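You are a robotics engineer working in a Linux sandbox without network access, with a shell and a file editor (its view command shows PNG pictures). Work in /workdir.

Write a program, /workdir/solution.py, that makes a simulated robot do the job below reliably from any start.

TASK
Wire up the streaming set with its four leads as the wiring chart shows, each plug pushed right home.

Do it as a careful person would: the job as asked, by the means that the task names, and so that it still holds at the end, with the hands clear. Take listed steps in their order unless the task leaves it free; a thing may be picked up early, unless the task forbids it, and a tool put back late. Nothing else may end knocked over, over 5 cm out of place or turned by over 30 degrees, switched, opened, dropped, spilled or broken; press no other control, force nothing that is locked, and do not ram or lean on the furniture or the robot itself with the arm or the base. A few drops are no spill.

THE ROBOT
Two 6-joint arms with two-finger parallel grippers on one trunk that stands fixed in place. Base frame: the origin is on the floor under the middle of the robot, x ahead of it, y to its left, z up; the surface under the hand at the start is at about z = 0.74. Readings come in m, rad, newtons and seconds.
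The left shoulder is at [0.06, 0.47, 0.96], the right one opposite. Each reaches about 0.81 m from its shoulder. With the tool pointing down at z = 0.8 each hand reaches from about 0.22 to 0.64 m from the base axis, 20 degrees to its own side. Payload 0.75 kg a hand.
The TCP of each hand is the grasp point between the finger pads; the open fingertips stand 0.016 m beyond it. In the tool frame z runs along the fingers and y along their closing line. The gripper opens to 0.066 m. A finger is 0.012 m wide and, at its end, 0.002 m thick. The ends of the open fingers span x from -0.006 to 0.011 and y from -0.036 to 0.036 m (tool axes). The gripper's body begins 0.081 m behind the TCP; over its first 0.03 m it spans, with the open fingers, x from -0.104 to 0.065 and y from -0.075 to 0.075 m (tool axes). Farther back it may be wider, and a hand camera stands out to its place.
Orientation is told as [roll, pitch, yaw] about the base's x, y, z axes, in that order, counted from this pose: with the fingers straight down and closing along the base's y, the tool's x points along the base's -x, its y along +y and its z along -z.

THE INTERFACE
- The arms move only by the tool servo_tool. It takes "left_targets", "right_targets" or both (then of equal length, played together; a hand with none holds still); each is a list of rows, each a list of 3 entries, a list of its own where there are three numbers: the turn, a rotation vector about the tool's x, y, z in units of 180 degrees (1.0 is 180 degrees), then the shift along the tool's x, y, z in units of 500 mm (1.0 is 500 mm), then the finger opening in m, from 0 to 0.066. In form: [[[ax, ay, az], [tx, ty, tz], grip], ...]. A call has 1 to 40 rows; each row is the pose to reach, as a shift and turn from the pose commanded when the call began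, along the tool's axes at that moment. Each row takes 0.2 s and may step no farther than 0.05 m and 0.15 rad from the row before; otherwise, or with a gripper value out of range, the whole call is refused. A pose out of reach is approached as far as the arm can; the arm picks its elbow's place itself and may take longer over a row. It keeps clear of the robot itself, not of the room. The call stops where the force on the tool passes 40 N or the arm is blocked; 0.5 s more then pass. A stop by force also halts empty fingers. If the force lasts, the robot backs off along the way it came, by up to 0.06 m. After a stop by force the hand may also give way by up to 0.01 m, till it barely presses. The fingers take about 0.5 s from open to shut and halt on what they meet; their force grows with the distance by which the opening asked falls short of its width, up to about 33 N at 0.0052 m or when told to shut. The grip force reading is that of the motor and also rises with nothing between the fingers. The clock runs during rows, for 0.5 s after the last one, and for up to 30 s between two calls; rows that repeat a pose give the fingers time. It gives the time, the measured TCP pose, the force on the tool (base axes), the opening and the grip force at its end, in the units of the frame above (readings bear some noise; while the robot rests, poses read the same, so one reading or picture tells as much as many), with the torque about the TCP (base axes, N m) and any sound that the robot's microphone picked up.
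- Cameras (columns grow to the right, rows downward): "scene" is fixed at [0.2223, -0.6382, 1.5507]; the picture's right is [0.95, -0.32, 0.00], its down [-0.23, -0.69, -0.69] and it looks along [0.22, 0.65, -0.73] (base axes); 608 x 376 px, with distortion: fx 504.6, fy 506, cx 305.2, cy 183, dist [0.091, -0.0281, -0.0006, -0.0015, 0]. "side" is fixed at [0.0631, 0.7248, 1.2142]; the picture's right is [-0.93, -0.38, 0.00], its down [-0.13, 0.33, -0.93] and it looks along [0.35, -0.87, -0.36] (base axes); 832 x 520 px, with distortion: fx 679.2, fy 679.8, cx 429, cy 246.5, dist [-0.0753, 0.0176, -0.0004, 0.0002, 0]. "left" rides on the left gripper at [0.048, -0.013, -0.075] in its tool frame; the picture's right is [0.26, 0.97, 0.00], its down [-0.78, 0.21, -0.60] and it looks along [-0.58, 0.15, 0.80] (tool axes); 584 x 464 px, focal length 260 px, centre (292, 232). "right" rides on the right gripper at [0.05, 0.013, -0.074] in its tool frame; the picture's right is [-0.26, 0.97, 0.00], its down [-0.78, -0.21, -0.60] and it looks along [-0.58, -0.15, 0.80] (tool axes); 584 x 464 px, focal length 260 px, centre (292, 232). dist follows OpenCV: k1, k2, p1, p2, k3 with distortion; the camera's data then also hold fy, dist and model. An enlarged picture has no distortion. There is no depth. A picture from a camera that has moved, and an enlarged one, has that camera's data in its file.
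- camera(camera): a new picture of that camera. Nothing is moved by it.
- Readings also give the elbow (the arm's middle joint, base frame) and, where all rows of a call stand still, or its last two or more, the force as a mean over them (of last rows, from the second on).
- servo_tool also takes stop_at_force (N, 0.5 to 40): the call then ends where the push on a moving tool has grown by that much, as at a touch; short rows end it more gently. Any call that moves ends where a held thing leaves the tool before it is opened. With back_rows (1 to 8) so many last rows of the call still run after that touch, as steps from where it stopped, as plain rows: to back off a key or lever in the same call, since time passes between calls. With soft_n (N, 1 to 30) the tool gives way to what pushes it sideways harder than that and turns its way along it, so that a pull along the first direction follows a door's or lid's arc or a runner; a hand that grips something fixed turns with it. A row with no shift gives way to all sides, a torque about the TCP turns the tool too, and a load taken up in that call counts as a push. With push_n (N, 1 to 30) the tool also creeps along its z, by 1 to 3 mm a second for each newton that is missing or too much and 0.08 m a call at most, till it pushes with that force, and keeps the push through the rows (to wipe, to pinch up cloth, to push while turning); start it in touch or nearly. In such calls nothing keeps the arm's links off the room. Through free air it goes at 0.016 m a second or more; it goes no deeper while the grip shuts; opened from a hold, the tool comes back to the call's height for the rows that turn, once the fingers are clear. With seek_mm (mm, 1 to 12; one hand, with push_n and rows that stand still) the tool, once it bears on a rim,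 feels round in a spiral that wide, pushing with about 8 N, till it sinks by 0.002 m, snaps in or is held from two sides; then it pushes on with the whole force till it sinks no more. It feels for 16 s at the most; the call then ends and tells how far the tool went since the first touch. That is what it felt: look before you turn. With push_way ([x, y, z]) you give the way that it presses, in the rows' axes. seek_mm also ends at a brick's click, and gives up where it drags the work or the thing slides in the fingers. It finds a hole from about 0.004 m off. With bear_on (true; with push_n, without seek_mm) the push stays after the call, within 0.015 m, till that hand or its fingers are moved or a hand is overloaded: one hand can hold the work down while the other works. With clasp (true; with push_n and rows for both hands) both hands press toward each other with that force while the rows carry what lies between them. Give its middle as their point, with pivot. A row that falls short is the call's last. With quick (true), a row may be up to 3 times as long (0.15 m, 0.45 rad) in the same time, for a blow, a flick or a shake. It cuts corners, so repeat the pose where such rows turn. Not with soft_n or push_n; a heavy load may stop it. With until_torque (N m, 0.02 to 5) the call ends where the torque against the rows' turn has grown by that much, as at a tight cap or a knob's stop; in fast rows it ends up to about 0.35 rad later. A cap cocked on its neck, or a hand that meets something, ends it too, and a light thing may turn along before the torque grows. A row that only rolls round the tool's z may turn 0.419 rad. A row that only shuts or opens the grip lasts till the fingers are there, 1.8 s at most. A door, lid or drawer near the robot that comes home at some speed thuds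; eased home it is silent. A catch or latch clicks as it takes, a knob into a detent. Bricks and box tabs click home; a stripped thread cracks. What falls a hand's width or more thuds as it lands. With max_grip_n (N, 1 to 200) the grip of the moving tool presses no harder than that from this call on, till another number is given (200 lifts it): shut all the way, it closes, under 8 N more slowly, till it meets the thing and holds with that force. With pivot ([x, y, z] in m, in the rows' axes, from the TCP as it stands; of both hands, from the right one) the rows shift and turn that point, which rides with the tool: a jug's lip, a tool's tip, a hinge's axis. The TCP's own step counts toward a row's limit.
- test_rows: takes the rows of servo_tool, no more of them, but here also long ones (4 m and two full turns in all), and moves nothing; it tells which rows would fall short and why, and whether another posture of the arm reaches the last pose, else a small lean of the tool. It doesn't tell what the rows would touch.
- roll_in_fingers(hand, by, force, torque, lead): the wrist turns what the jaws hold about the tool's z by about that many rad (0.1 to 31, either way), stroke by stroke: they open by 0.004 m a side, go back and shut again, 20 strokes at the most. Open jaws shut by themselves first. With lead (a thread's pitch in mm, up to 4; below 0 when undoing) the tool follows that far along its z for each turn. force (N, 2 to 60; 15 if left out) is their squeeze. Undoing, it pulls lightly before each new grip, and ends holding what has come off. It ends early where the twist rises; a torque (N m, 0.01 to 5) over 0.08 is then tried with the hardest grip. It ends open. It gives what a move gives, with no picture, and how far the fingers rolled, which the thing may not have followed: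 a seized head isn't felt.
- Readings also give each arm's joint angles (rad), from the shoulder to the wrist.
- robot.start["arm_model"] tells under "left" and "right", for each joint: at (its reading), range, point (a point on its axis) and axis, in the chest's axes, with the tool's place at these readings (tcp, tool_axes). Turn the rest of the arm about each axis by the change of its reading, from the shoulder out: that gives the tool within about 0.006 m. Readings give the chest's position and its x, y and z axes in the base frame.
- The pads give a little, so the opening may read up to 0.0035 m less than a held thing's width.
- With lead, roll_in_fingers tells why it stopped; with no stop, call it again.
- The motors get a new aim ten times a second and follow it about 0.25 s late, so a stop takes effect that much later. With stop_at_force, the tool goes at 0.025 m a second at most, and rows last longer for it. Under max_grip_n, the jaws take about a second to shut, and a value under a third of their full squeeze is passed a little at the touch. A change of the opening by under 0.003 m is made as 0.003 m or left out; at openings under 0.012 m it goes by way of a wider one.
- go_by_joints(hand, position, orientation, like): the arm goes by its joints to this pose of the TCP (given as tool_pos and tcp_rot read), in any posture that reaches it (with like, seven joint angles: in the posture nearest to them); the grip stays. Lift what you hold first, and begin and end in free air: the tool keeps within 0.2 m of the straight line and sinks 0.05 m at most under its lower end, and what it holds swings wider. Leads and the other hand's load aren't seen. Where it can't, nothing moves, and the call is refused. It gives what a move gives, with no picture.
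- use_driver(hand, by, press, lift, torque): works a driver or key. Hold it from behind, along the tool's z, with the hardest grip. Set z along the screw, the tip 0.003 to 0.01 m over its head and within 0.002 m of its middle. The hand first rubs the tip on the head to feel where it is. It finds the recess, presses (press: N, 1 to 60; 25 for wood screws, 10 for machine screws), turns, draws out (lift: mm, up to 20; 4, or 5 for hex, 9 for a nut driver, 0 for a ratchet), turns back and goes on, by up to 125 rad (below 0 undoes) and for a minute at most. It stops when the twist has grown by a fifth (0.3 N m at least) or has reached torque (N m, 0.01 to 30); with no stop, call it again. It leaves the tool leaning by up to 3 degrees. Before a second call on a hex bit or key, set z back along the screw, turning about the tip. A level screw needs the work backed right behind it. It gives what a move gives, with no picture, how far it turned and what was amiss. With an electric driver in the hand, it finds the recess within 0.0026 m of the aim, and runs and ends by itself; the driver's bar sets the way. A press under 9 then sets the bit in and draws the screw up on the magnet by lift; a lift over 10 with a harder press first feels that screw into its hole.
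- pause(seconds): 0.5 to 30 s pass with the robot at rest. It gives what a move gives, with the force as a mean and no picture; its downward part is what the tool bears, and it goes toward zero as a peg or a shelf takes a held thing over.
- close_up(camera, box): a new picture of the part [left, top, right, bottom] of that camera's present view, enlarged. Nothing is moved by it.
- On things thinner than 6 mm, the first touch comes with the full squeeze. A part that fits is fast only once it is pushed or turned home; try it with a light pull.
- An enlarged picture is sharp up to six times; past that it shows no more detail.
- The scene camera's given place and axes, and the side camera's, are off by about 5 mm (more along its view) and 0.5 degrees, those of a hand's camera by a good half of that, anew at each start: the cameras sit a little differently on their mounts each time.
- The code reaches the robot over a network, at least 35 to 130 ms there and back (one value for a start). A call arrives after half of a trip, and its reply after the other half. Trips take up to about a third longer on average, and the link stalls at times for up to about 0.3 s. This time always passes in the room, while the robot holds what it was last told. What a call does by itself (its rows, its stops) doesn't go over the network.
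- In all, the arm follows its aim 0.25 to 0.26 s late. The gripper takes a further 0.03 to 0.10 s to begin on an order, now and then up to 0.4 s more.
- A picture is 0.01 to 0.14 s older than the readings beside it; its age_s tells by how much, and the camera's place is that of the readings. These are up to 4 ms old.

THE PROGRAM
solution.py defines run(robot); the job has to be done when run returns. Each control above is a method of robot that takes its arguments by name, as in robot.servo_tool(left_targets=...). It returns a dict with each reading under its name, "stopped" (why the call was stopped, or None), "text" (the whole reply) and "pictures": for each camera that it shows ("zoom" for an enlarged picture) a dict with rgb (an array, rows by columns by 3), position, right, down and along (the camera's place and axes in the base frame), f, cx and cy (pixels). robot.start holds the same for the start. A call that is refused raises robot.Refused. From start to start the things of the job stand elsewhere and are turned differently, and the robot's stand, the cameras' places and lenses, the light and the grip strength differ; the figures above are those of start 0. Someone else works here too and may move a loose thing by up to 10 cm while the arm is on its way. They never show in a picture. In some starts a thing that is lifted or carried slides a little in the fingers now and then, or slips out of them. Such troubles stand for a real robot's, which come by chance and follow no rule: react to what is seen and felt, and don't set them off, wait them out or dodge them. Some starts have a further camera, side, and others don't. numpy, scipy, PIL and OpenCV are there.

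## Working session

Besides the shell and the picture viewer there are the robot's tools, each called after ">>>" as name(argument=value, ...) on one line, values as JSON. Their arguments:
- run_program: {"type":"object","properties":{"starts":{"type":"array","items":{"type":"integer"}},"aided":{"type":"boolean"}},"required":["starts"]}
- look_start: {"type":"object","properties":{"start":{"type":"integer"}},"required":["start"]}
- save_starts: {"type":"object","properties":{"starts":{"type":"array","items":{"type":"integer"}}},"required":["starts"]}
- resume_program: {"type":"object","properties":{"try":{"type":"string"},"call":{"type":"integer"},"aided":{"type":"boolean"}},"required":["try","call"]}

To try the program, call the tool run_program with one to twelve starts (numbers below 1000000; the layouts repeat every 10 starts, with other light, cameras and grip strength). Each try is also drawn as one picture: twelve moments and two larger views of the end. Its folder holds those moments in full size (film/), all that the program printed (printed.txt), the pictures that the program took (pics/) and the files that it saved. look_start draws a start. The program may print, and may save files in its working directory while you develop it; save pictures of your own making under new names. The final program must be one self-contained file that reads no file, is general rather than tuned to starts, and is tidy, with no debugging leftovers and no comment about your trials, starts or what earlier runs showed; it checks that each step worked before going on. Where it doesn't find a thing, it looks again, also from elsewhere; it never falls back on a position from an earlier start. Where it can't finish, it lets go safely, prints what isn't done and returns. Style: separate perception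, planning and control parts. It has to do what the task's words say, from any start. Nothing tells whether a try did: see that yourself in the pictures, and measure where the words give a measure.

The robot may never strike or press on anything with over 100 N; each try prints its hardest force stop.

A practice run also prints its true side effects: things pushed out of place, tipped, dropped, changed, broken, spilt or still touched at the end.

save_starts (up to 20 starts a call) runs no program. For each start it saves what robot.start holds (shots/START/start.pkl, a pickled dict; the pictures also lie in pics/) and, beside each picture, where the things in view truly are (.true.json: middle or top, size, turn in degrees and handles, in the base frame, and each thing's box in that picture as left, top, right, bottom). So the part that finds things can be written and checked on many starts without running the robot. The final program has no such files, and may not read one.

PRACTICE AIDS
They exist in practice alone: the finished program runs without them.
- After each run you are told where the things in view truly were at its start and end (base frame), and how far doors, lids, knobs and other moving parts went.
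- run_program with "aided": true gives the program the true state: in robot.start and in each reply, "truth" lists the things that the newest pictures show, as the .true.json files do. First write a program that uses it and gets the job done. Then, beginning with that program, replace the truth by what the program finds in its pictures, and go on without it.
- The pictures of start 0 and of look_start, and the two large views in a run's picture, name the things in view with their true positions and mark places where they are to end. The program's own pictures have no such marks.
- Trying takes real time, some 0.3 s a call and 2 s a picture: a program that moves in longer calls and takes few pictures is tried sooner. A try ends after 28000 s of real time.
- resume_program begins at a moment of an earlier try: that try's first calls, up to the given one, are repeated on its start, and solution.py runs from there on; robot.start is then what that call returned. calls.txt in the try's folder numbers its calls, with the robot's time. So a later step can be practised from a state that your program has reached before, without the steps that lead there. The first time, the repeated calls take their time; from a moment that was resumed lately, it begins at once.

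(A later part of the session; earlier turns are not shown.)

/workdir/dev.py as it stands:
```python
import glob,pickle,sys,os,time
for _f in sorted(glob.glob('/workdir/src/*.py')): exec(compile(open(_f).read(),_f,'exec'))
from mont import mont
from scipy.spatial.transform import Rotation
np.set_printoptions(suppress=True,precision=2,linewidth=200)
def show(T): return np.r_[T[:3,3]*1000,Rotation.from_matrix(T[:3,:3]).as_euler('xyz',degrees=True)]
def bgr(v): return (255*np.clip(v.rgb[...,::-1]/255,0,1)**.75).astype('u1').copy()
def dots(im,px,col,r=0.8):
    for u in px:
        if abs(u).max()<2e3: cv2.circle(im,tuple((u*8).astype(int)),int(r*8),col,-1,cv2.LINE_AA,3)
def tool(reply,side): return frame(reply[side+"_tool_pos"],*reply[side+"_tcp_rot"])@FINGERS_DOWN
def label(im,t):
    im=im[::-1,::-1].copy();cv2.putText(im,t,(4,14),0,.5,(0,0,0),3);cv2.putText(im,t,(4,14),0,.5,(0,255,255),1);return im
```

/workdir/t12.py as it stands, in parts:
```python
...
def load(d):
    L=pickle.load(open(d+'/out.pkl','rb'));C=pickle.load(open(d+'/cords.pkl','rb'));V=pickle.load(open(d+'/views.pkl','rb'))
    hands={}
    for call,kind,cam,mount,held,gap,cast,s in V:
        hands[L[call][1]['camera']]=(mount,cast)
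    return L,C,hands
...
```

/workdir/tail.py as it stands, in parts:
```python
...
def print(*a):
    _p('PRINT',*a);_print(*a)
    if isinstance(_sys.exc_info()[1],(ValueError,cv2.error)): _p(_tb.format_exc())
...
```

View /workdir/runs/034_start178/film.png

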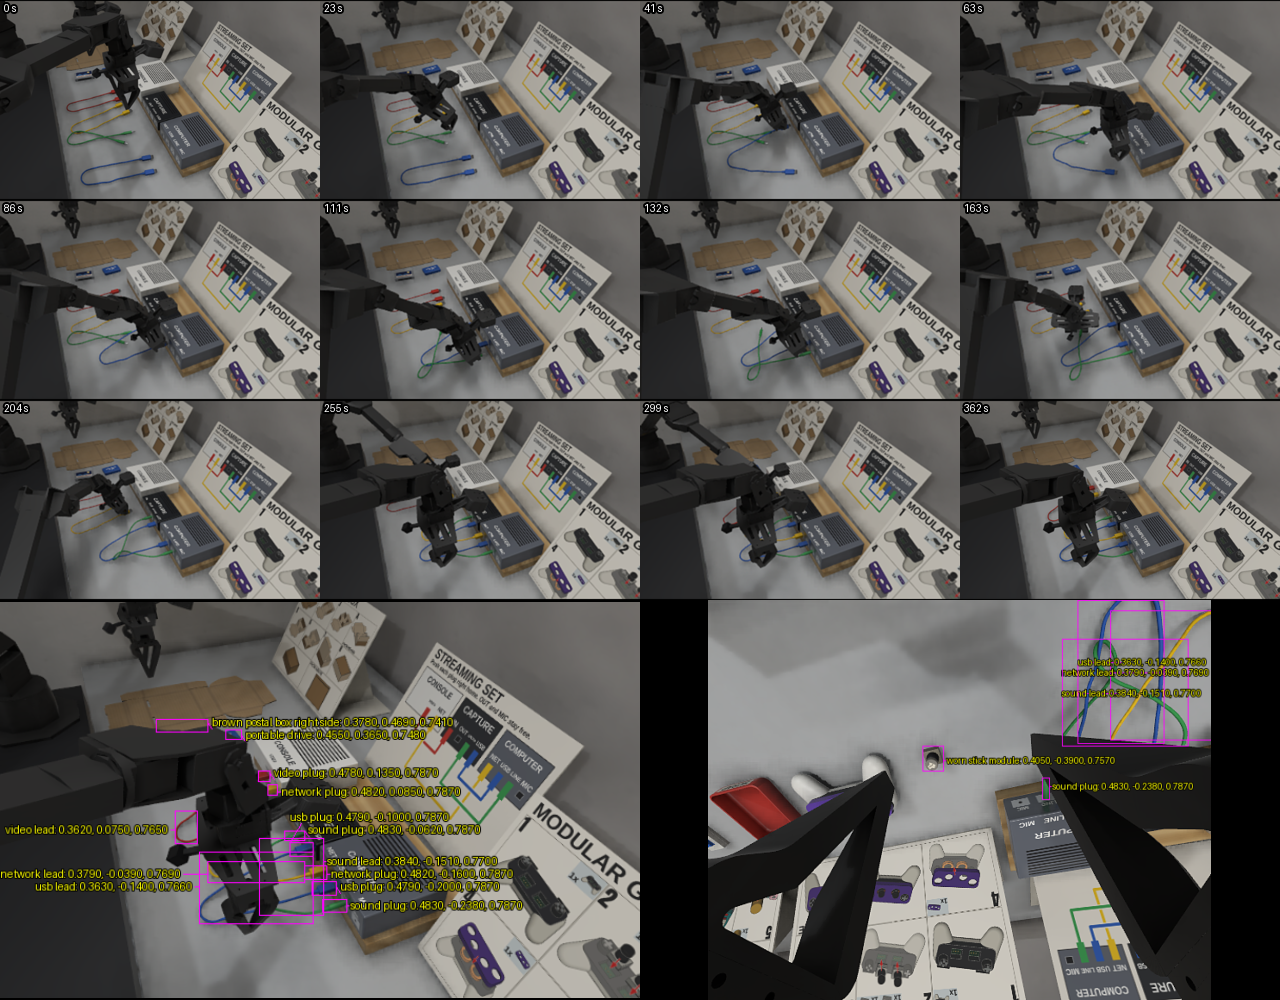

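```bash
cd /workdir; for s in 170 171 172 173 174 175 176 177 178 179; do echo "== $s: $(cat runs/034_start$s/printed.txt | tr '\n' '|')  snaps: $(grep -c -i snap runs/034_start$s/calls.txt) thuds: $(grep -c -i thud runs/034_start$s/calls.txt)"; done; ls runs/034_start178 runs/034_start178/film; head -5 runs/034_start178/calls.txt; md5sum solution.py
```

```text
== 170: All eight plugs are home.|  snaps: 0 thuds: 0
== 171: All eight plugs are home.|  snaps: 0 thuds: 0
== 172: All eight plugs are home.|  snaps: 0 thuds: 0
== 173: All eight plugs are home.|  snaps: 0 thuds: 0
== 174: All eight plugs are home.|  snaps: 0 thuds: 0
== 175: All eight plugs are home.|  snaps: 0 thuds: 0
== 176: All eight plugs are home.|  snaps: 0 thuds: 0
== 177: All eight plugs are home.|  snaps: 0 thuds: 0
== 178: All eight plugs are home.|  snaps: 0 thuds: 0
== 179: All eight plugs are home.|  snaps: 0 thuds: 0
runs/034_start178:
calls.txt
film
film.png
pics
printed.txt
solution.py

runs/034_start178/film:
00_0s.png
01_23s.png
02_41s.png
03_63s.png
04_86s.png
05_111s.png
06_132s.png
07_163s.png
08_204s.png
09_255s.png
10_299s.png
11_362s.png
1 1.8 s servo_tool
2 3.6 s servo_tool
3 3.7 s camera
4 6.8 s servo_tool
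5 6.9 s camera
68e5c90a67ec36a90d96dff31865048d  solution.py
```

>>> run_program(starts=[58210,7341,90452,613,448814,27095,3306,771237,15988,205579], aided=false)

```text
start 58210: the program ran to its end; ended at 424 s after 421 calls; force stops 0; side effects: none; picture: runs/035_start58210/film.png
truly, at the start (base frame, m): video lead middle [0.271, 0.126, 0.743]; video plug middle [0.389, 0.165, 0.745], turned -85.0 degrees; video plug middle [0.394, 0.109, 0.745], turned -85.0 degrees; network lead middle [0.326, 0.031, 0.743]; network plug middle [0.452, 0.03, 0.746], turned -104.0 degrees; network plug middle [0.438, -0.025, 0.746], turned -104.0 degrees; sound lead middle [0.303, -0.119, 0.745]; sound plug middle [0.408, -0.071, 0.745], turned -84.0 degrees; sound plug middle [0.436, -0.112, 0.745], turned -79.0 degrees; usb lead middle [0.299, -0.157, 0.743]; usb plug middle [0.424, -0.178, 0.745], turned -108.0 degrees; usb plug middle [0.396, -0.226, 0.745], turned -110.0 degrees; game cartridge middle [0.325, 0.365, 0.748], turned -6.0 degrees; worn stick module middle [0.405, -0.39, 0.757], turned -90.0 degrees; portable drive middle [0.455, 0.365, 0.748], turned 5.0 degrees; new stick module middle [0.439, -0.52, 0.775], turned -89.0 degrees
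truly, at the end (base frame, m): video lead middle [0.363, 0.077, 0.766]; video plug middle [0.478, 0.135, 0.787], turned -90.0 degrees; video plug middle [0.478, 0.016, 0.787], turned -90.0 degrees; network lead middle [0.379, -0.037, 0.766]; network plug middle [0.482, 0.085, 0.787], turned -90.0 degrees; network plug middle [0.482, -0.16, 0.787], turned -90.0 degrees; sound lead middle [0.368, -0.149, 0.767]; sound plug middle [0.483, -0.062, 0.787], turned -90.0 degrees; sound plug middle [0.483, -0.238, 0.787], turned -90.0 degrees; usb lead middle [0.363, -0.157, 0.764]; usb plug middle [0.479, -0.1, 0.787], turned -90.0 degrees; usb plug middle [0.479, -0.2, 0.787], turned -90.0 degrees; game cartridge middle [0.325, 0.365, 0.748], turned -6.0 degrees; worn stick module middle [0.405, -0.39, 0.757], turned -90.0 degrees; portable drive middle [0.455, 0.365, 0.748], turned 5.0 degrees; brown postal box right front ear middle [0.288, 0.469, 0.741], turned to -0.0 degrees (shut 90.0, open 0.0)
truly, parts that move: brown postal box right front ear turns from 90 (shut) to 0 (open) degrees: -0 at the start, -0 to -0 on the way, -0 at the end; brown postal box right side turns from 90 (shut) to 0 (open) degrees: 0 at the start, 0 to 0 on the way, 0 at the end
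Setback: the left hand was stopped on its way.
All eight plugs are home.

start 7341: the program ran to its end; ended at 392 s after 407 calls; force stops 0; side effects: none; picture: runs/035_start7341/film.png
truly, at the start (base frame, m): video lead middle [0.27, 0.019, 0.743]; video plug middle [0.379, 0.077, 0.745], turned -75.0 degrees; video plug middle [0.394, 0.023, 0.745], turned -75.0 degrees; network lead middle [0.268, -0.067, 0.743]; network plug middle [0.387, -0.027, 0.746], turned -84.0 degrees; network plug middle [0.393, -0.083, 0.746], turned -84.0 degrees; sound lead middle [0.326, -0.29, 0.743]; sound plug middle [0.408, -0.194, 0.745], turned -53.0 degrees; sound plug middle [0.442, -0.239, 0.745], turned -53.0 degrees; usb lead middle [0.326, -0.406, 0.743]; usb plug middle [0.427, -0.336, 0.745], turned -68.0 degrees; usb plug middle [0.448, -0.388, 0.745], turned -68.0 degrees; game cartridge middle [0.325, 0.265, 0.748], turned -6.0 degrees; portable drive middle [0.455, 0.265, 0.748], turned 5.0 degrees; worn stick module middle [0.405, -0.49, 0.757], turned -90.0 degrees
truly, at the end (base frame, m): video lead middle [0.363, -0.024, 0.766]; video plug middle [0.478, 0.036, 0.787], turned -92.0 degrees; video plug middle [0.479, -0.084, 0.787], turned -90.0 degrees; network lead middle [0.379, -0.137, 0.767]; network plug middle [0.483, -0.015, 0.787], turned -90.0 degrees; network plug middle [0.482, -0.259, 0.788], turned -91.0 degrees; sound lead middle [0.369, -0.248, 0.766]; sound plug middle [0.483, -0.162, 0.787], turned -90.0 degrees; sound plug middle [0.483, -0.338, 0.787], turned -90.0 degrees; usb lead middle [0.371, -0.255, 0.767]; usb plug middle [0.479, -0.299, 0.787], turned -91.0 degrees; usb plug middle [0.48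, -0.2, 0.787], turned -90.0 degrees; game cartridge middle [0.325, 0.265, 0.748], turned -6.0 degrees; brown postal box right front ear middle [0.288, 0.37, 0.741], turned to -0.0 degrees (shut 90.0, open 0.0); brown postal box right side middle [0.378, 0.369, 0.741], turned to 0.0 degrees (shut 90.0, open 0.0); portable drive middle [0.455, 0.265, 0.748], turned 5.0 degrees
truly, parts that move: brown postal box right side turns from 90 (shut) to 0 (open) degrees: 0 at the start, 0 to 0 on the way, 0 at the end; brown postal box right back ear turns from 90 (shut) to 0 (open) degrees: 0 at the start, 0 to 0 on the way, 0 at the end; brown postal box right front ear turns from 90 (shut) to 0 (open) degrees: -0 at the start, -0 to -0 on the way, -0 at the end
All eight plugs are home.

start 90452: the program ran to its end; ended at 377 s after 376 calls; force stops 0; side effects: none; picture: runs/035_start90452/film.png
truly, at the start (base frame, m): video lead middle [0.314, 0.286, 0.743]; video plug middle [0.436, 0.305, 0.745], turned -94.0 degrees; video plug middle [0.432, 0.25, 0.745], turned -94.0 degrees; network lead middle [0.294, 0.12, 0.743]; network plug middle [0.419, 0.113, 0.746], turned -106.0 degrees; network plug middle [0.404, 0.059, 0.746], turned -106.0 degrees; sound lead middle [0.269, -0.06, 0.743]; sound plug middle [0.39, -0.024, 0.745], turned -87.0 degrees; sound plug middle [0.394, -0.08, 0.745], turned -87.0 degrees; usb lead middle [0.269, -0.182, 0.743]; usb plug middle [0.385, -0.14, 0.745], turned -83.0 degrees; usb plug middle [0.392, -0.195, 0.745], turned -83.0 degrees; worn stick module middle [0.405, -0.34, 0.757], turned -90.0 degrees; game cartridge middle [0.325, 0.415, 0.748], turned -6.0 degrees; portable drive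 middle [0.455, 0.415, 0.748], turned 5.0 degrees; brown postal box right side middle [0.378, 0.519, 0.741], turned to 0.0 degrees (shut 90.0, open 0.0)
truly, at the end (base frame, m): video lead middle [0.362, 0.125, 0.766]; video plug middle [0.478, 0.185, 0.787], turned -90.0 degrees; video plug middle [0.478, 0.067, 0.787], turned -92.0 degrees; network lead middle [0.379, 0.012, 0.767]; network plug middle [0.482, 0.135, 0.787], turned -90.0 degrees; network plug middle [0.482, -0.11, 0.787], turned -90.0 degrees; sound lead middle [0.369, -0.099, 0.766]; sound plug middle [0.483, -0.012, 0.787], turned -89.0 degrees; sound plug middle [0.483, -0.188, 0.787], turned -90.0 degrees; usb lead middle [0.363, -0.103, 0.764]; usb plug middle [0.479, -0.05, 0.787], turned -90.0 degrees; usb plug middle [0.479, -0.15, 0.787], turned -90.0 degrees; worn stick module middle [0.405, -0.34, 0.757], turned -90.0 degrees; game cartridge middle [0.325, 0.415, 0.748], turned -6.0 degrees; new stick module middle [0.439, -0.47, 0.775], turned -89.0 degrees; gamepad faceplate middle [0.445, -0.49, 0.776], turned -90.0 degrees
truly, parts that move: brown postal box right side turns from 90 (shut) to 0 (open) degrees: 0 at the start, 0 to 0 on the way, 0 at the end; brown postal box right front ear turns from 90 (shut) to 0 (open) degrees: -0 at the start, -0 to -0 on the way, -0 at the end; brown postal box right back ear turns from 90 (shut) to 0 (open) degrees: 0 at the start, 0 to 0 on the way, 0 at the end
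All eight plugs are home.

start 613: the program ran to its end; ended at 385 s after 377 calls; force stops 0; side effects: none; picture: runs/035_start613/film.png
truly, at the start (base frame, m): video lead middle [0.285, 0.107, 0.743]; video plug middle [0.403, 0.141, 0.745], turned -87.0 degrees; video plug middle [0.406, 0.085, 0.745], turned -87.0 degrees; network lead middle [0.287, 0.008, 0.743]; network plug middle [0.408, 0.032, 0.746], turned -87.0 degrees; network plug middle [0.411, -0.022, 0.746], turned -96.0 degrees; sound lead middle [0.29, -0.088, 0.743]; sound plug middle [0.413, -0.074, 0.745], turned -94.0 degrees; sound plug middle [0.411, -0.13, 0.745], turned -98.0 degrees; usb lead middle [0.317, -0.221, 0.743]; usb plug middle [0.438, -0.246, 0.745], turned -115.0 degrees; usb plug middle [0.415, -0.297, 0.745], turned -115.0 degrees; worn stick module middle [0.405, -0.39, 0.757], turned -90.0 degrees; game cartridge middle [0.325, 0.365, 0.748], turned -6.0 degrees; portable drive middle [0.455, 0.365, 0.748], turned 5.0 degrees; new stick module middle [0.439, -0.52, 0.775], turned -89.0 degrees
truly, at the end (base frame, m): video lead middle [0.362, 0.075, 0.766]; video plug middle [0.478, 0.135, 0.787], turned -90.0 degrees; video plug middle [0.478, 0.016, 0.787], turned -90.0 degrees; network lead middle [0.379, -0.039, 0.767]; network plug middle [0.482, 0.085, 0.787], turned -90.0 degrees; network plug middle [0.482, -0.16, 0.787], turned -89.0 degrees; sound lead middle [0.369, -0.15, 0.765]; sound plug middle [0.483, -0.062, 0.787], turned -90.0 degrees; sound plug middle [0.483, -0.238, 0.787], turned -90.0 degrees; usb lead middle [0.363, -0.149, 0.766]; usb plug middle [0.479, -0.101, 0.787], turned -89.0 degrees; usb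 plug middle [0.479, -0.2, 0.788], turned -90.0 degrees; game cartridge middle [0.325, 0.365, 0.748], turned -6.0 degrees; worn stick module middle [0.405, -0.39, 0.757], turned -90.0 degrees; portable drive middle [0.455, 0.365, 0.748], turned 5.0 degrees; new stick module middle [0.439, -0.52, 0.775], turned -89.0 degrees
truly, parts that move: brown postal box right front ear turns from 90 (shut) to 0 (open) degrees: -0 at the start, -0 to -0 on the way, -0 at the end; brown postal box right side turns from 90 (shut) to 0 (open) degrees: 0 at the start, 0 to 0 on the way, 0 at the end
Setback: the right hand was stopped on its way.
All eight plugs are home.

start 448814: the program ran to its end; ended at 389 s after 413 calls; force stops 0; side effects: none; picture: runs/035_start448814/film.png
truly, at the start (base frame, m): video lead middle [0.281, 0.234, 0.743]; video plug middle [0.404, 0.222, 0.745], turned -109.0 degrees; video plug middle [0.386, 0.169, 0.745], turned -109.0 degrees; network lead middle [0.281, -0.017, 0.743]; network plug middle [0.402, 0.017, 0.746], turned -87.0 degrees; network plug middle [0.405, -0.039, 0.746], turned -87.0 degrees; sound lead middle [0.308, -0.094, 0.743]; sound plug middle [0.443, -0.076, 0.745], turned -92.0 degrees; sound plug middle [0.417, -0.118, 0.745], turned -82.0 degrees; usb lead middle [0.296, -0.154, 0.743]; usb plug middle [0.408, -0.169, 0.745], turned -115.0 degrees; usb plug middle [0.407, -0.223, 0.745], turned -111.0 degrees; game cartridge middle [0.325, 0.365, 0.748], turned -6.0 degrees; worn stick module middle [0.405, -0.39, 0.757], turned -90.0 degrees; portable drive middle [0.455, 0.365, 0.748], turned 5.0 degrees; new stick module middle [0.439, -0.52, 0.775], turned -89.0 degrees
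truly, at the end (base frame, m): video lead middle [0.363, 0.074, 0.765]; video plug middle [0.478, 0.135, 0.787], turned -90.0 degrees; video plug middle [0.478, 0.016, 0.787], turned -90.0 degrees; network lead middle [0.379, -0.039, 0.766]; network plug middle [0.482, 0.085, 0.787], turned -90.0 degrees; network plug middle [0.482, -0.16, 0.787], turned -90.0 degrees; sound lead middle [0.369, -0.149, 0.766]; sound plug middle [0.483, -0.062, 0.787], turned -90.0 degrees; sound plug middle [0.483, -0.238, 0.787], turned -90.0 degrees; usb lead middle [0.363, -0.156, 0.764]; usb plug middle [0.479, -0.101, 0.787], turned -89.0 degrees; usb plug middle [0.479, -0.2, 0.787], turned -90.0 degrees; game cartridge middle [0.325, 0.365, 0.748], turned -6.0 degrees; worn stick module middle [0.405, -0.39, 0.757], turned -90.0 degrees; portable drive middle [0.455, 0.365, 0.748], turned 5.0 degrees; brown postal box right front ear middle [0.288, 0.469, 0.741], turned to -0.0 degrees (shut 90.0, open 0.0)
truly, parts that move: brown postal box right side turns from 90 (shut) to 0 (open) degrees: 0 at the start, 0 to 0 on the way, 0 at the end; brown postal box right back ear turns from 90 (shut) to 0 (open) degrees: 0 at the start, 0 to 0 on the way, 0 at the end; brown postal box right front ear turns from 90 (shut) to 0 (open) degrees: -0 at the start, -0 to -0 on the way, -0 at the end
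All eight plugs are home.

start 27095: the program ran to its end; ended at 366 s after 385 calls; force stops 0; side effects: none; picture: runs/035_start27095/film.png
truly, at the start (base frame, m): video lead middle [0.324, 0.169, 0.743]; video plug middle [0.434, 0.226, 0.745], turned -75.0 degrees; video plug middle [0.448, 0.172, 0.745], turned -75.0 degrees; network lead middle [0.288, 0.027, 0.743]; network plug middle [0.403, 0.078, 0.746], turned -79.0 degrees; network plug middle [0.414, 0.023, 0.746], turned -79.0 degrees; sound lead middle [0.301, -0.195, 0.743]; sound plug middle [0.4, -0.117, 0.745], turned -64.0 degrees; sound plug middle [0.424, -0.167, 0.745], turned -64.0 degrees; usb lead middle [0.299, -0.311, 0.743]; usb plug middle [0.407, -0.251, 0.745], turned -74.0 degrees; usb plug middle [0.422, -0.305, 0.745], turned -74.0 degrees; game cartridge middle [0.325, 0.365, 0.748], turned -6.0 degrees; portable drive middle [0.455, 0.365, 0.748], turned 5.0 degrees; brown postal box right side middle [0.378, 0.469, 0.741], turned to 0.0 degrees (shut 90.0, open 0.0); brown postal box right front ear middle [0.288, 0.469, 0.741], turned to -0.0 degrees (shut 90.0, open 0.0)
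truly, at the end (base frame, m): video lead middle [0.362, 0.075, 0.765]; video plug middle [0.478, 0.135, 0.787], turned -90.0 degrees; video plug middle [0.478, 0.016, 0.787], turned -90.0 degrees; network lead middle [0.379, -0.039, 0.767]; network plug middle [0.483, 0.085, 0.787], turned -90.0 degrees; network plug middle [0.482, -0.16, 0.788], turned -90.0 degrees; sound lead middle [0.369, -0.149, 0.765]; sound plug middle [0.483, -0.062, 0.787], turned -90.0 degrees; sound plug middle [0.483, -0.238, 0.787], turned -90.0 degrees; usb lead middle [0.363, -0.149, 0.766]; usb plug middle [0.48, -0.1, 0.787], turned -90.0 degrees; usb plug middle [0.479, -0.2, 0.788], turned -90.0 degrees; game cartridge middle [0.325, 0.365, 0.748], turned -6.0 degrees; worn stick module middle [0.405, -0.39, 0.757], turned -90.0 degrees; portable drive middle [0.455, 0.365, 0.748], turned 5.0 degrees; brown postal box right front ear middle [0.288, 0.469, 0.741], turned to -0.0 degrees (shut 90.0, open 0.0)
truly, parts that move: brown postal box right side turns from 90 (shut) to 0 (open) degrees: 0 at the start, 0 to 0 on the way, 0 at the end; brown postal box right front ear turns from 90 (shut) to 0 (open) degrees: -0 at the start, -0 to -0 on the way, -0 at the end; brown postal box right back ear turns from 90 (shut) to 0 (open) degrees: 0 at the start, 0 to 0 on the way, 0 at the end
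All eight plugs are home.

start 3306: the program ran to its end; ended at 358 s after 395 calls; force stops 0; side effects: none; picture: runs/035_start3306/film.png
truly, at the start (base frame, m): video lead middle [0.287, 0.177, 0.743]; video plug middle [0.404, 0.218, 0.745], turned -83.0 degrees; video plug middle [0.41, 0.163, 0.745], turned -83.0 degrees; network lead middle [0.279, 0.017, 0.743]; network plug middle [0.403, 0.037, 0.746], turned -94.0 degrees; network plug middle [0.399, -0.019, 0.746], turned -94.0 degrees; sound lead middle [0.311, -0.121, 0.743]; sound plug middle [0.427, -0.073, 0.745], turned -83.0 degrees; sound plug middle [0.438, -0.129, 0.745], turned -81.0 degrees; usb lead middle [0.259, -0.155, 0.743]; usb plug middle [0.376, -0.194, 0.745], turned -117.0 degrees; usb plug middle [0.348, -0.24, 0.745], turned -121.0 degrees; worn stick module middle [0.405, -0.39, 0.757], turned -90.0 degrees; game cartridge middle [0.325, 0.365, 0.748], turned -6.0 degrees
truly, at the end (base frame, m): video lead middle [0.363, 0.076, 0.766]; video plug middle [0.478, 0.136, 0.788], turned -91.0 degrees; video plug middle [0.478, 0.016, 0.787], turned -90.0 degrees; network lead middle [0.378, -0.038, 0.769]; network plug middle [0.482, 0.085, 0.787], turned -90.0 degrees; network plug middle [0.482, -0.16, 0.787], turned -90.0 degrees; sound lead middle [0.368, -0.149, 0.767]; sound plug middle [0.483, -0.062, 0.787], turned -90.0 degrees; sound plug middle [0.483, -0.238, 0.787], turned -90.0 degrees; usb lead middle [0.363, -0.148, 0.764]; usb plug middle [0.48, -0.1, 0.787], turned -90.0 degrees; usb plug middle [0.479, -0.2, 0.787], turned -90.0 degrees; game cartridge middle [0.325, 0.365, 0.748], turned -6.0 degrees; worn stick module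 middle [0.405, -0.39, 0.757], turned -90.0 degrees; portable drive middle [0.455, 0.365, 0.748], turned 5.0 degrees; brown postal box right front ear middle [0.288, 0.469, 0.741], turned to -0.0 degrees (shut 90.0, open 0.0)
truly, parts that move: brown postal box right front ear turns from 90 (shut) to 0 (open) degrees: -0 at the start, -0 to -0 on the way, -0 at the end; brown postal box right side turns from 90 (shut) to 0 (open) degrees: 0 at the start, 0 to 0 on the way, 0 at the end; brown postal box right back ear turns from 90 (shut) to 0 (open) degrees: 0 at the start, 0 to 0 on the way, 0 at the end
All eight plugs are home.

start 771237: the program ran to its end; ended at 346 s after 364 calls; force stops 0; side effects: none; picture: runs/035_start771237/film.png
truly, at the start (base frame, m): video lead middle [0.3, 0.189, 0.743]; video plug middle [0.423, 0.205, 0.745], turned -96.0 degrees; video plug middle [0.417, 0.149, 0.745], turned -96.0 degrees; network lead middle [0.272, -0.042, 0.743]; network plug middle [0.359, 0.048, 0.746], turned -57.0 degrees; network plug middle [0.39, 0.0, 0.746], turned -57.0 degrees; sound lead middle [0.318, -0.152, 0.743]; sound plug middle [0.422, -0.082, 0.745], turned -69.0 degrees; sound plug middle [0.442, -0.135, 0.745], turned -69.0 degrees; usb lead middle [0.304, -0.295, 0.743]; usb plug middle [0.412, -0.235, 0.745], turned -74.0 degrees; usb plug middle [0.427, -0.288, 0.745], turned -74.0 degrees; worn stick module middle [0.405, -0.39, 0.757], turned -90.0 degrees; game cartridge middle [0.325, 0.365, 0.748], turned -6.0 degrees; portable drive middle [0.455, 0.365, 0.748], turned 5.0 degrees
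truly, at the end (base frame, m): video lead middle [0.373, 0.076, 0.767]; video plug middle [0.478, 0.016, 0.787], turned -90.0 degrees; video plug middle [0.478, 0.135, 0.787], turned -90.0 degrees; network lead middle [0.379, -0.039, 0.766]; network plug middle [0.482, 0.085, 0.788], turned -90.0 degrees; network plug middle [0.482, -0.16, 0.787], turned -90.0 degrees; sound lead middle [0.369, -0.147, 0.764]; sound plug middle [0.483, -0.062, 0.787], turned -90.0 degrees; sound plug middle [0.483, -0.238, 0.787], turned -90.0 degrees; usb lead middle [0.373, -0.163, 0.767]; usb plug middle [0.479, -0.2, 0.787], turned -90.0 degrees; usb plug middle [0.479, -0.1, 0.787], turned -90.0 degrees; game cartridge middle [0.325, 0.365, 0.748], turned -6.0 degrees; worn stick module middle [0.405, -0.39, 0.757], turned -90.0 degrees; portable drive middle [0.455, 0.365, 0.748], turned 5.0 degrees; brown postal box right side middle [0.378, 0.469, 0.741], turned to 0.0 degrees (shut 90.0, open 0.0)
truly, parts that move: brown postal box right front ear turns from 90 (shut) to 0 (open) degrees: -0 at the start, -0 to -0 on the way, -0 at the end; brown postal box right side turns from 90 (shut) to 0 (open) degrees: 0 at the start, 0 to 0 on the way, 0 at the end; brown postal box right back ear turns from 90 (shut) to 0 (open) degrees: 0 at the start, 0 to 0 on the way, 0 at the end
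Setback: the fingers did not get round the network plug.
All eight plugs are home.

start 15988: the program ran to its end; ended at 377 s after 396 calls; force stops 0; side effects: none; picture: runs/035_start15988/film.png
truly, at the start (base frame, m): video lead middle [0.303, 0.165, 0.743]; video plug middle [0.424, 0.193, 0.745], turned -90.0 degrees; video plug middle [0.424, 0.137, 0.745], turned -90.0 degrees; network lead middle [0.301, 0.045, 0.743]; network plug middle [0.415, 0.097, 0.746], turned -78.0 degrees; network plug middle [0.427, 0.042, 0.746], turned -79.0 degrees; sound lead middle [0.276, -0.033, 0.745]; sound plug middle [0.401, -0.065, 0.745], turned 82.0 degrees; sound plug middle [0.364, -0.098, 0.746], turned 44.0 degrees; usb lead middle [0.296, -0.202, 0.743]; usb plug middle [0.42, -0.197, 0.745], turned -101.0 degrees; usb plug middle [0.409, -0.252, 0.745], turned -101.0 degrees; game cartridge middle [0.325, 0.365, 0.748], turned -6.0 degrees; portable drive middle [0.455, 0.365, 0.748], turned 5.0 degrees; worn stick module middle [0.405, -0.39, 0.757], turned -90.0 degrees
truly, at the end (base frame, m): video lead middle [0.362, 0.076, 0.766]; video plug middle [0.478, 0.136, 0.788], turned -90.0 degrees; video plug middle [0.478, 0.017, 0.787], turned -91.0 degrees; network lead middle [0.379, -0.039, 0.769]; network plug middle [0.482, 0.085, 0.788], turned -90.0 degrees; network plug middle [0.482, -0.16, 0.787], turned -90.0 degrees; sound lead middle [0.384, -0.151, 0.77]; sound plug middle [0.483, -0.062, 0.787], turned 91.0 degrees; sound plug middle [0.483, -0.238, 0.787], turned 90.0 degrees; usb lead middle [0.363, -0.14, 0.765]; usb plug middle [0.479, -0.1, 0.787], turned -90.0 degrees; usb plug middle [0.479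, -0.2, 0.788], turned -91.0 degrees; game cartridge middle [0.325, 0.365, 0.748], turned -6.0 degrees; worn stick module middle [0.405, -0.39, 0.757], turned -90.0 degrees; portable drive middle [0.455, 0.365, 0.748], turned 5.0 degrees; brown postal box right front ear middle [0.288, 0.47, 0.741], turned to -0.0 degrees (shut 90.0, open 0.0)
truly, parts that move: brown postal box right front ear turns from 90 (shut) to 0 (open) degrees: -0 at the start, -0 to -0 on the way, -0 at the end; brown postal box right side turns from 90 (shut) to 0 (open) degrees: 0 at the start, 0 to 0 on the way, 0 at the end; brown postal box right back ear turns from 90 (shut) to 0 (open) degrees: 0 at the start, 0 to 0 on the way, 0 at the end
All eight plugs are home.

start 205579: the program ran to its end; ended at 412 s after 411 calls; force stops 0; side effects: none; picture: runs/035_start205579/film.png
truly, at the start (base frame, m): video lead middle [0.32, 0.106, 0.744]; video plug middle [0.441, 0.159, 0.745], turned -75.0 degrees; video plug middle [0.432, 0.108, 0.745], turned -70.0 degrees; network lead middle [0.3, 0.04, 0.744]; network plug middle [0.42, 0.046, 0.746], turned -101.0 degrees; network plug middle [0.421, 0.003, 0.746], turned -96.0 degrees; sound lead middle [0.291, -0.067, 0.743]; sound plug middle [0.417, -0.06, 0.745], turned -100.0 degrees; sound plug middle [0.408, -0.116, 0.745], turned -100.0 degrees; usb lead middle [0.311, -0.223, 0.743]; usb plug middle [0.431, -0.253, 0.745], turned -117.0 degrees; usb plug middle [0.405, -0.303, 0.745], turned -117.0 degrees; worn stick module middle [0.405, -0.39, 0.757], turned -90.0 degrees; new stick module middle [0.439, -0.52, 0.775], turned -89.0 degrees; gamepad faceplate middle [0.445, -0.54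, 0.776], turned -90.0 degrees; game cartridge middle [0.325, 0.365, 0.748], turned -6.0 degrees
truly, at the end (base frame, m): video lead middle [0.367, 0.052, 0.768]; video plug middle [0.478, 0.134, 0.787], turned -88.0 degrees; video plug middle [0.478, 0.016, 0.788], turned -90.0 degrees; network lead middle [0.389, -0.042, 0.776]; network plug middle [0.482, 0.085, 0.787], turned -89.0 degrees; network plug middle [0.483, -0.16, 0.787], turned -90.0 degrees; sound lead middle [0.369, -0.149, 0.764]; sound plug middle [0.483, -0.062, 0.787], turned -90.0 degrees; sound plug middle [0.483, -0.238, 0.787], turned -90.0 degrees; usb lead middle [0.363, -0.147, 0.766]; usb plug middle [0.479, -0.1, 0.787], turned -90.0 degrees; usb plug middle [0.479, -0.2, 0.788], turned -89.0 degrees; game cartridge middle [0.325, 0.365, 0.748], turned -6.0 degrees; worn stick module middle [0.405, -0.39, 0.757], turned -90.0 degrees; portable drive middle [0.455, 0.365, 0.748], turned 5.0 degrees; brown postal box right front ear middle [0.288, 0.469, 0.741], turned to -0.0 degrees (shut 90.0, open 0.0)
truly, parts that move: brown postal box right front ear turns from 90 (shut) to 0 (open) degrees: -0 at the start, -0 to -0 on the way, -0 at the end; brown postal box right side turns from 90 (shut) to 0 (open) degrees: 0 at the start, 0 to 0 on the way, 0 at the end; brown postal box right back ear turns from 90 (shut) to 0 (open) degrees: 0 at the start, 0 to 0 on the way, 0 at the end
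Setback: the usb plug sits badly in the fingers.
All eight plugs are home.
```

```bash
cd /workdir; for s in 58210 613 771237 205579; do echo "== $s"; ls runs/035_start$s; ls runs/035_start$s/pics | wc -l; cat runs/035_start$s/printed.txt; grep -v -E "^[0-9]+ [0-9.]+ s (servo_tool|camera|close_up)$" runs/035_start$s/calls.txt | head; done; ls runs/035_start613/pics | head -12; cat pv.py; cat mont.py | head -30
```

```text
== 58210
calls.txt
film
film.png
pics
printed.txt
solution.py
356
Setback: the left hand was stopped on its way.
All eight plugs are home.
== 613
calls.txt
film
film.png
pics
printed.txt
solution.py
324
Setback: the right hand was stopped on its way.
All eight plugs are home.
== 771237
calls.txt
film
film.png
pics
printed.txt
solution.py
318
Setback: the fingers did not get round the network plug.
All eight plugs are home.
== 205579
calls.txt
film
film.png
pics
printed.txt
solution.py
344
Setback: the usb plug sits badly in the fingers.
All eight plugs are home.
000_left.json
000_left.png
000_right.json
000_right.png
000_scene.json
000_scene.png
000_side.json
000_side.png
003_left.json
003_left.png
006_left.json
006_left.png
from dev import *
# pv.py RUN cols scale call...
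d=glob.glob(f'runs/{sys.argv[1]}*')[0];L=pickle.load(open(d+'/out.pkl','rb'));ims=[]
for c in map(int,sys.argv[4:]):
    for k,p in L[c][2]['pictures'].items():
        im=cv2.imdecode(p['rgb'],1)[...,::-1];im=(255*(im/255.)**.7).astype('u1');ims.append(label(im,f'{c} {k}'))
mont(ims,int(sys.argv[2]),'v/a.png',float(sys.argv[3]))
import sys,cv2,numpy as np
def mont(ims,cols,out,scale=1):
    h=max(i.shape[0] for i in ims);w=max(i.shape[1] for i in ims)
    ims=[cv2.copyMakeBorder(i,0,h-i.shape[0],0,w-i.shape[1],0) for i in ims]
    while len(ims)%cols: ims.append(ims[0]*0)
    m=np.vstack([np.hstack(ims[i:i+cols]) for i in range(0,len(ims),cols)])
    if scale!=1: m=cv2.resize(m,None,fx=scale,fy=scale,interpolation=cv2.INTER_AREA if scale<1 else cv2.INTER_CUBIC)
    cv2.imwrite(out,m)
if __name__=='__main__':
    ims=[]
    for f in sys.argv[3:]:
        im=cv2.imread(f); cv2.putText(im,f.split('/')[-1][:-4],(4,14),0,0.5,(255,0,255),1); ims.append(im)
    mont(ims,int(sys.argv[1]),'v/a.png',float(sys.argv[2]))
```

```bash
cd /workdir; cat > seq.py <<'E'
import sys,glob,json,os
for s in sys.argv[1:]:
    d=glob.glob(f'runs/035_start{s}')[0]
    out=[]
    for f in sorted(glob.glob(d+'/pics/*.json')):
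        n=os.path.basename(f)[:-5]
        if n.startswith('000'): continue
        j=json.load(open(f)); p=j['position']
        out.append(f"{int(n.split('_')[0])}{n.split('_')[1][0]}({p[1]*100:.0f},{p[2]*100:.0f})")
    print('==',s); print(' '.join(out))
E
python seq.py 58210 613
```

```text
== 58210
3l(4,101) 6l(3,92) 8l(15,93) 11l(6,92) 15r(-4,101) 17r(-3,92) 20r(-16,93) 22r(-6,92) 25r(-21,93) 27r(-18,85) 28z(-18,85) 30z(-18,82) 35z(-18,84) 38r(-19,85) 39z(-19,85) 42z(-19,85) 48z(-19,85) 50z(-19,85) 53z(-19,85) 55z(-19,85) 57z(-19,85) 64r(-19,89) 65z(-19,89) 68r(-11,92) 70r(-12,86) 71z(-12,86) 73z(-12,82) 78z(-12,83) 81r(-22,85) 82z(-22,85) 85z(-22,85) 90z(-22,85) 92z(-23,85) 94z(-22,85) 97z(-22,85) 99z(-22,85) 101z(-22,85) 103z(-22,85) 111r(-22,89) 112z(-22,89) 114r(-6,92) 117r(-12,85) 118z(-12,85) 120z(-11,83) 125z(-11,83) 127r(-5,85) 128z(-5,85) 132z(-5,85) 139z(-5,85) 141z(-5,85) 143z(-5,85) 145z(-5,85) 147z(-5,85) 150z(-5,85) 152z(-5,85) 154z(-5,85) 156z(-5,85) 162r(-5,89) 163z(-5,89) 165r(-5,88) 170z(-5,84) 173z(-5,84) 175z(-5,84) 177z(-5,84) 184r(-5,89) 185z(-5,89) 187r(-15,92) 190r(-11,86) 192r(-15,92) 194r(-15,83) 195z(-15,83) 197z(-15,80) 210r(-14,85) 212r(-15,92) 215r(-16,85) 216z(-16,85) 218z(-15,82) 223z(-16,83) 226r(-9,85) 227z(-9,85) 230z(-9,85) 236z(-9,85) 238z(-9,85) 241z(-9,85) 243z(-9,85) 245z(-9,85) 251r(-9,89) 252z(-9,89) 255r(-0,92) 257r(1,86) 258z(1,86) 260z(1,82) 264z(1,83) 267r(-15,85) 268z(-15,85) 271z(-15,85) 277z(-15,85) 279z(-15,85) 281z(-15,85) 284z(-15,85) 286z(-15,85) 292r(-15,89) 293z(-15,89) 297l(2,92) 299l(-4,86) 300z(-4,86) 302z(-3,82) 307z(-3,83) 309l(7,85) 311z(7,85) 314z(7,85) 318z(7,85) 320z(7,85) 322z(7,85) 324z(7,85) 326z(7,85) 328z(7,85) 331z(7,85) 337l(7,89) 338z(7,89) 340l(10,93) 342l(8,86) 343z(8,86) 345z(9,82) 350z(8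,83) 356l(4,102) 358l(14,93) 360l(12,86) 361z(12,86) 364z(13,82) 368z(12,83) 370l(12,84) 371z(12,84) 374z(12,84) 380z(12,84) 382z(12,84) 384z(12,84) 386z(12,84) 388z(12,84) 390z(12,84) 396l(12,89) 397z(12,89) 399l(3,93) 401l(4,86) 402z(4,86) 405z(3,82) 409z(4,83) 411l(-0,83) 412z(-0,83) 415z(0,83) 419z(0,83) 421z(0,83) 423z(0,83) 426z(0,83) 428z(0,83) 430z(0,83) 436l(-0,89) 437z(-0,89) 439l(-0,89) 440z(-0,89) 442l(7,89) 443z(7,89) 445l(12,89) 446z(12,89) 448l(-6,88) 449z(-6,88) 453r(-22,89) 454z(-22,89) 456r(-19,89) 457z(-19,89) 459r(-15,89) 460z(-15,89) 462r(-9,89) 463z(-9,89)
== 613
3l(4,101) 6l(4,92) 8l(16,93) 11l(7,91) 15r(-3,101) 17r(-4,92) 20r(-16,93) 22r(-7,91) 25r(-6,92) 27r(-5,85) 28z(-5,85) 30z(-6,82) 36z(-6,83) 38r(-5,84) 39z(-5,84) 43z(-5,84) 50z(-5,84) 52z(-5,84) 54z(-5,84) 57z(-5,84) 59z(-5,84) 61z(-5,84) 68r(-5,89) 69z(-5,89) 72r(-23,93) 74r(-19,86) 75z(-19,86) 77z(-20,82) 82z(-20,83) 90r(-19,102) 92r(-22,92) 94r(-18,86) 95z(-18,86) 98z(-19,82) 103z(-20,83) 105r(-9,85) 106z(-9,85) 110z(-9,84) 117z(-9,84) 119z(-9,85) 121z(-9,85) 123z(-9,85) 126z(-9,84) 128z(-9,84) 135r(-9,89) 136z(-9,89) 138r(-12,92) 140r(-11,86) 141z(-11,86) 144z(-11,82) 149z(-11,83) 152r(-23,84) 153z(-23,84) 156z(-23,84) 160z(-23,84) 163z(-23,84) 165z(-23,84) 167z(-23,84) 169z(-23,84) 171z(-23,84) 173z(-23,84) 180r(-23,89) 181z(-23,89) 183r(-1,92) 186r(-0,86) 187z(-0,85) 189z(-0,82) 195z(-1,83) 197r(-15,84) 198z(-15,84) 201z(-15,84) 206z(-15,85) 208z(-15,84) 210z(-15,84) 212z(-15,84) 214z(-15,84) 217z(-15,84) 223r(-15,89) 224z(-15,89) 228l(2,91) 230l(-5,86) 231z(-5,86) 233z(-4,82) 237z(-4,83) 240l(7,84) 241z(7,84) 244z(7,84) 249z(7,84) 251z(7,84) 253z(7,84) 256z(7,84) 258z(7,84) 264l(7,89) 265z(7,89) 267l(7,92) 270l(7,86) 271z(7,86) 273z(7,82) 277z(7,83) 279l(1,84) 280z(1,84) 284z(1,84) 289z(1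,84) 291z(1,85) 293z(1,84) 295z(1,84) 297z(1,84) 304l(0,89) 305z(0,89) 307l(13,92) 309l(9,86) 310z(9,86) 312z(10,82) 317z(10,83) 319l(12,84) 320z(12,84) 323z(12,84) 328z(12,84) 330z(12,84) 333z(12,84) 335z(12,84) 337z(12,84) 343l(12,89) 344z(12,89) 347r(-27,92) 350r(-21,86) 351z(-21,86) 353z(-23,82) 358z(-22,83) 360r(-19,84) 361z(-19,84) 364z(-19,85) 370z(-19,85) 372z(-19,85) 374z(-19,85) 376z(-19,85) 378z(-19,85) 380z(-19,85) 382z(-19,85) 384z(-19,85) 390r(-19,89) 391z(-19,89) 393r(-19,89) 394z(-19,89) 396r(-23,89) 397z(-23,89) 399r(-15,89) 400z(-15,89) 402r(-9,89) 403z(-9,89) 405r(-5,89) 406z(-5,89) 408r(3,88) 409z(3,88) 412l(13,88) 413z(13,88) 415l(7,89) 416z(7,89)
```

```bash
cd /workdir; p() { d=runs/035_start$1/pics; shift; for n in "$@"; do ls $d/$(printf %03d $n)_*.png; done; }; python mont.py 4 0.55 $(p 58210 343 345 350 356 358 360 368 371) $(p 613 75 77 82 90 92 94 103 106); cp v/a.png v/s1.png; sed -n 335,360p runs/035_start58210/calls.txt | tr '\n' ';'; echo; sed -n 72,92p runs/035_start613/calls.txt | tr '\n' ';'; echo; python seq.py 771237 205579
```

```text
335 348.2 s close_up;336 349.5 s servo_tool;337 350.7 s servo_tool;338 352.0 s servo_tool;339 353.2 s servo_tool;340 353.3 s close_up;341 354.6 s servo_tool;342 354.7 s close_up;343 356.0 s servo_tool;344 356.1 s close_up;345 357.4 s servo_tool;346 357.5 s close_up;347 358.8 s servo_tool;348 358.9 s close_up;349 360.2 s servo_tool;350 360.4 s close_up;351 361.6 s servo_tool;352 363.1 s servo_tool;353 364.1 s servo_tool;354 365.7 s servo_tool;355 367.0 s servo_tool;356 367.2 s camera;357 367.3 s close_up;358 369.2 s servo_tool;359 369.3 s camera;360 371.7 s servo_tool;
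72 82.9 s servo_tool;73 84.5 s servo_tool;74 86.6 s servo_tool;75 86.7 s camera;76 88.9 s servo_tool;77 89.1 s camera;78 91.3 s servo_tool;79 91.5 s camera;80 91.7 s close_up;81 93.6 s servo_tool;82 93.8 s close_up;83 95.6 s servo_tool;84 96.7 s servo_tool;85 98.8 s servo_tool;86 98.9 s close_up;87 102.4 s servo_tool;88 102.6 s camera;89 102.7 s close_up;90 104.0 s servo_tool;91 105.2 s servo_tool;92 105.4 s close_up;
== 771237
3l(4,101) 6l(4,92) 8l(16,93) 11l(7,92) 15r(-4,101) 17r(-4,92) 20r(-16,93) 22r(-7,91) 25r(-8,92) 27r(-11,86) 28z(-11,86) 30z(-11,82) 36z(-11,83) 39r(-5,84) 40z(-5,84) 43z(-5,84) 49z(-5,84) 51z(-5,84) 54z(-5,84) 56z(-5,84) 58z(-5,84) 60z(-5,84) 63z(-5,84) 70r(-5,89) 71z(-5,89) 73r(-23,93) 75r(-25,87) 76z(-25,87) 79z(-25,84) 83z(-24,85) 86r(-19,85) 87z(-19,85) 90z(-19,86) 96z(-19,86) 98z(-19,86) 101z(-19,86) 103z(-19,86) 105z(-19,86) 112r(-19,89) 113z(-19,89) 116r(-13,92) 118r(-13,86) 119z(-13,86) 121z(-13,82) 126z(-13,83) 129r(-23,84) 130z(-23,84) 133z(-23,84) 139z(-23,84) 141z(-23,85) 143z(-23,84) 145z(-23,85) 148z(-23,85) 150z(-23,85) 157r(-23,89) 158z(-23,89) 160r(-0,92) 162r(-5,86) 163z(-5,86) 166z(-4,82) 170z(-4,83) 173r(-15,84) 174z(-15,84) 177z(-15,84) 181z(-15,84) 184z(-15,84) 186z(-15,84) 188z(-15,84) 190z(-15,84) 192z(-15,84) 199r(-15,89) 200z(-15,89) 202r(-28,92) 204r(-28,86) 205z(-28,86) 208z(-28,82) 212z(-28,83) 214r(-9,84) 215z(-9,84) 219z(-9,85) 224z(-9,84) 226z(-9,84) 228z(-9,84) 231z(-9,84) 233z(-9,84) 239r(-9,89) 240z(-9,89) 244l(2,92) 246l(-5,85) 247z(-5,85) 249z(-3,82) 254l(4,103) 256l(14,93) 258l(15,86) 259z(15,86) 261z(15,82) 266z(15,83) 268l(12,85) 269z(12,85) 272z(12,84) 278z(12,85) 280z(12,85) 282z(12,85) 284z(12,85) 286z(12,85) 288z(12,85) 295l(12,89) 296z(12,89) 298l(1,93) 300l(-5,86) 301z(-5,86) 303z(-4,82) 307z(-3,83) 310l(8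,85) 311z(8,85) 314z(8,85) 318z(8,85) 320z(8,85) 322z(8,85) 324z(8,85) 326z(8,85) 328z(8,85) 335l(7,89) 336z(7,89) 338l(20,93) 340l(20,86) 341z(20,86) 343z(20,82) 348z(20,83) 350l(1,85) 351z(1,85) 354z(0,85) 360z(0,85) 362z(0,85) 364z(0,85) 367z(0,85) 369z(0,85) 375l(1,89) 376z(1,89) 378l(1,89) 379z(0,89) 381l(8,89) 382z(8,89) 384l(13,89) 385z(13,89) 387l(-5,88) 388z(-5,88) 392r(-23,88) 393z(-23,88) 395r(-19,89) 396z(-19,89) 398r(-15,89) 399z(-15,89) 401r(-9,89) 402z(-9,89)
== 205579
3l(4,101) 6l(4,91) 8l(16,93) 11l(7,91) 15r(-4,101) 17r(-4,92) 19r(-16,93) 22r(-7,91) 24r(-23,92) 27r(-19,86) 28z(-19,86) 30z(-19,82) 35z(-20,84) 37r(-18,84) 38z(-18,84) 51r(-19,92) 53r(-4,92) 55r(-2,86) 56z(-2,86) 59z(-3,82) 63z(-3,83) 66r(-4,84) 67z(-4,84) 70z(-4,84) 77z(-4,84) 79z(-4,84) 82z(-4,84) 84z(-4,84) 86z(-4,84) 93r(-4,89) 94z(-4,89) 97r(-4,102) 101l(4,92) 103l(6,86) 104z(6,86) 106z(6,82) 111z(5,83) 114l(8,84) 115z(8,84) 118z(8,85) 124z(8,85) 126z(8,85) 128z(8,85) 130z(8,85) 133z(8,85) 135z(8,85) 137z(8,85) 144l(8,89) 145z(8,89) 149r(-10,91) 151r(-9,86) 152z(-9,86) 154z(-9,82) 159z(-9,84) 161r(-22,84) 162z(-22,84) 165z(-22,84) 170z(-22,84) 172z(-22,85) 174z(-22,85) 176z(-22,84) 178z(-22,84) 180z(-22,84) 187r(-22,89) 188z(-22,89) 190r(-19,92) 193r(-18,86) 194z(-18,86) 196z(-18,82) 201z(-18,83) 204r(-8,84) 205z(-8,84) 208z(-8,85) 213z(-8,85) 215z(-8,85) 218z(-8,85) 220z(-8,85) 226r(-8,89) 227z(-8,89) 229r(2,91) 232r(2,86) 233z(2,86) 235z(2,82) 239z(2,83) 242r(-14,85) 243z(-14,85) 246z(-14,85) 252z(-14,85) 254z(-14,85) 257z(-14,85) 259z(-14,85) 261z(-14,85) 263z(-14,85) 269r(-14,89) 270z(-14,89) 272r(-19,102) 275r(-4,102) 278l(8,91) 280l(1,85) 281z(1,84) 284l(9,92) 286l(0,85) 287z(0,85) 289z(2,82) 301l(-3,88) 303l(6,92) 306l(-1,85) 307z(-1,85) 309z(1,82) 313z(1,83) 315l(13,85) 316z(13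,85) 319z(13,84) 325z(13,84) 327z(13,84) 329z(13,84) 331z(13,84) 333z(13,84) 335z(13,84) 342l(13,89) 343z(13,89) 345l(2,92) 347l(-2,85) 348z(-2,85) 350z(-1,82) 354z(-0,83) 356l(1,85) 357z(1,85) 361z(1,84) 367z(1,84) 369z(1,84) 371z(1,84) 373z(1,84) 375z(1,84) 382l(0,89) 383z(0,89) 386r(-27,92) 388r(-22,86) 389z(-22,86) 391z(-23,82) 395z(-23,84) 397r(-18,84) 399z(-18,84) 402z(-18,85) 408z(-18,85) 410z(-18,85) 412z(-19,85) 414z(-19,84) 416z(-19,85) 418z(-19,85) 425r(-18,89) 426z(-18,89) 428r(-18,89) 429z(-18,89) 431r(-22,89) 432z(-22,89) 434r(-14,89) 435z(-14,89) 437r(-8,89) 438z(-8,89) 440r(-4,89) 441z(-4,89) 443r(3,89) 444z(3,89) 447l(13,88) 448z(13,88) 450l(8,89) 451z(8,89)
```

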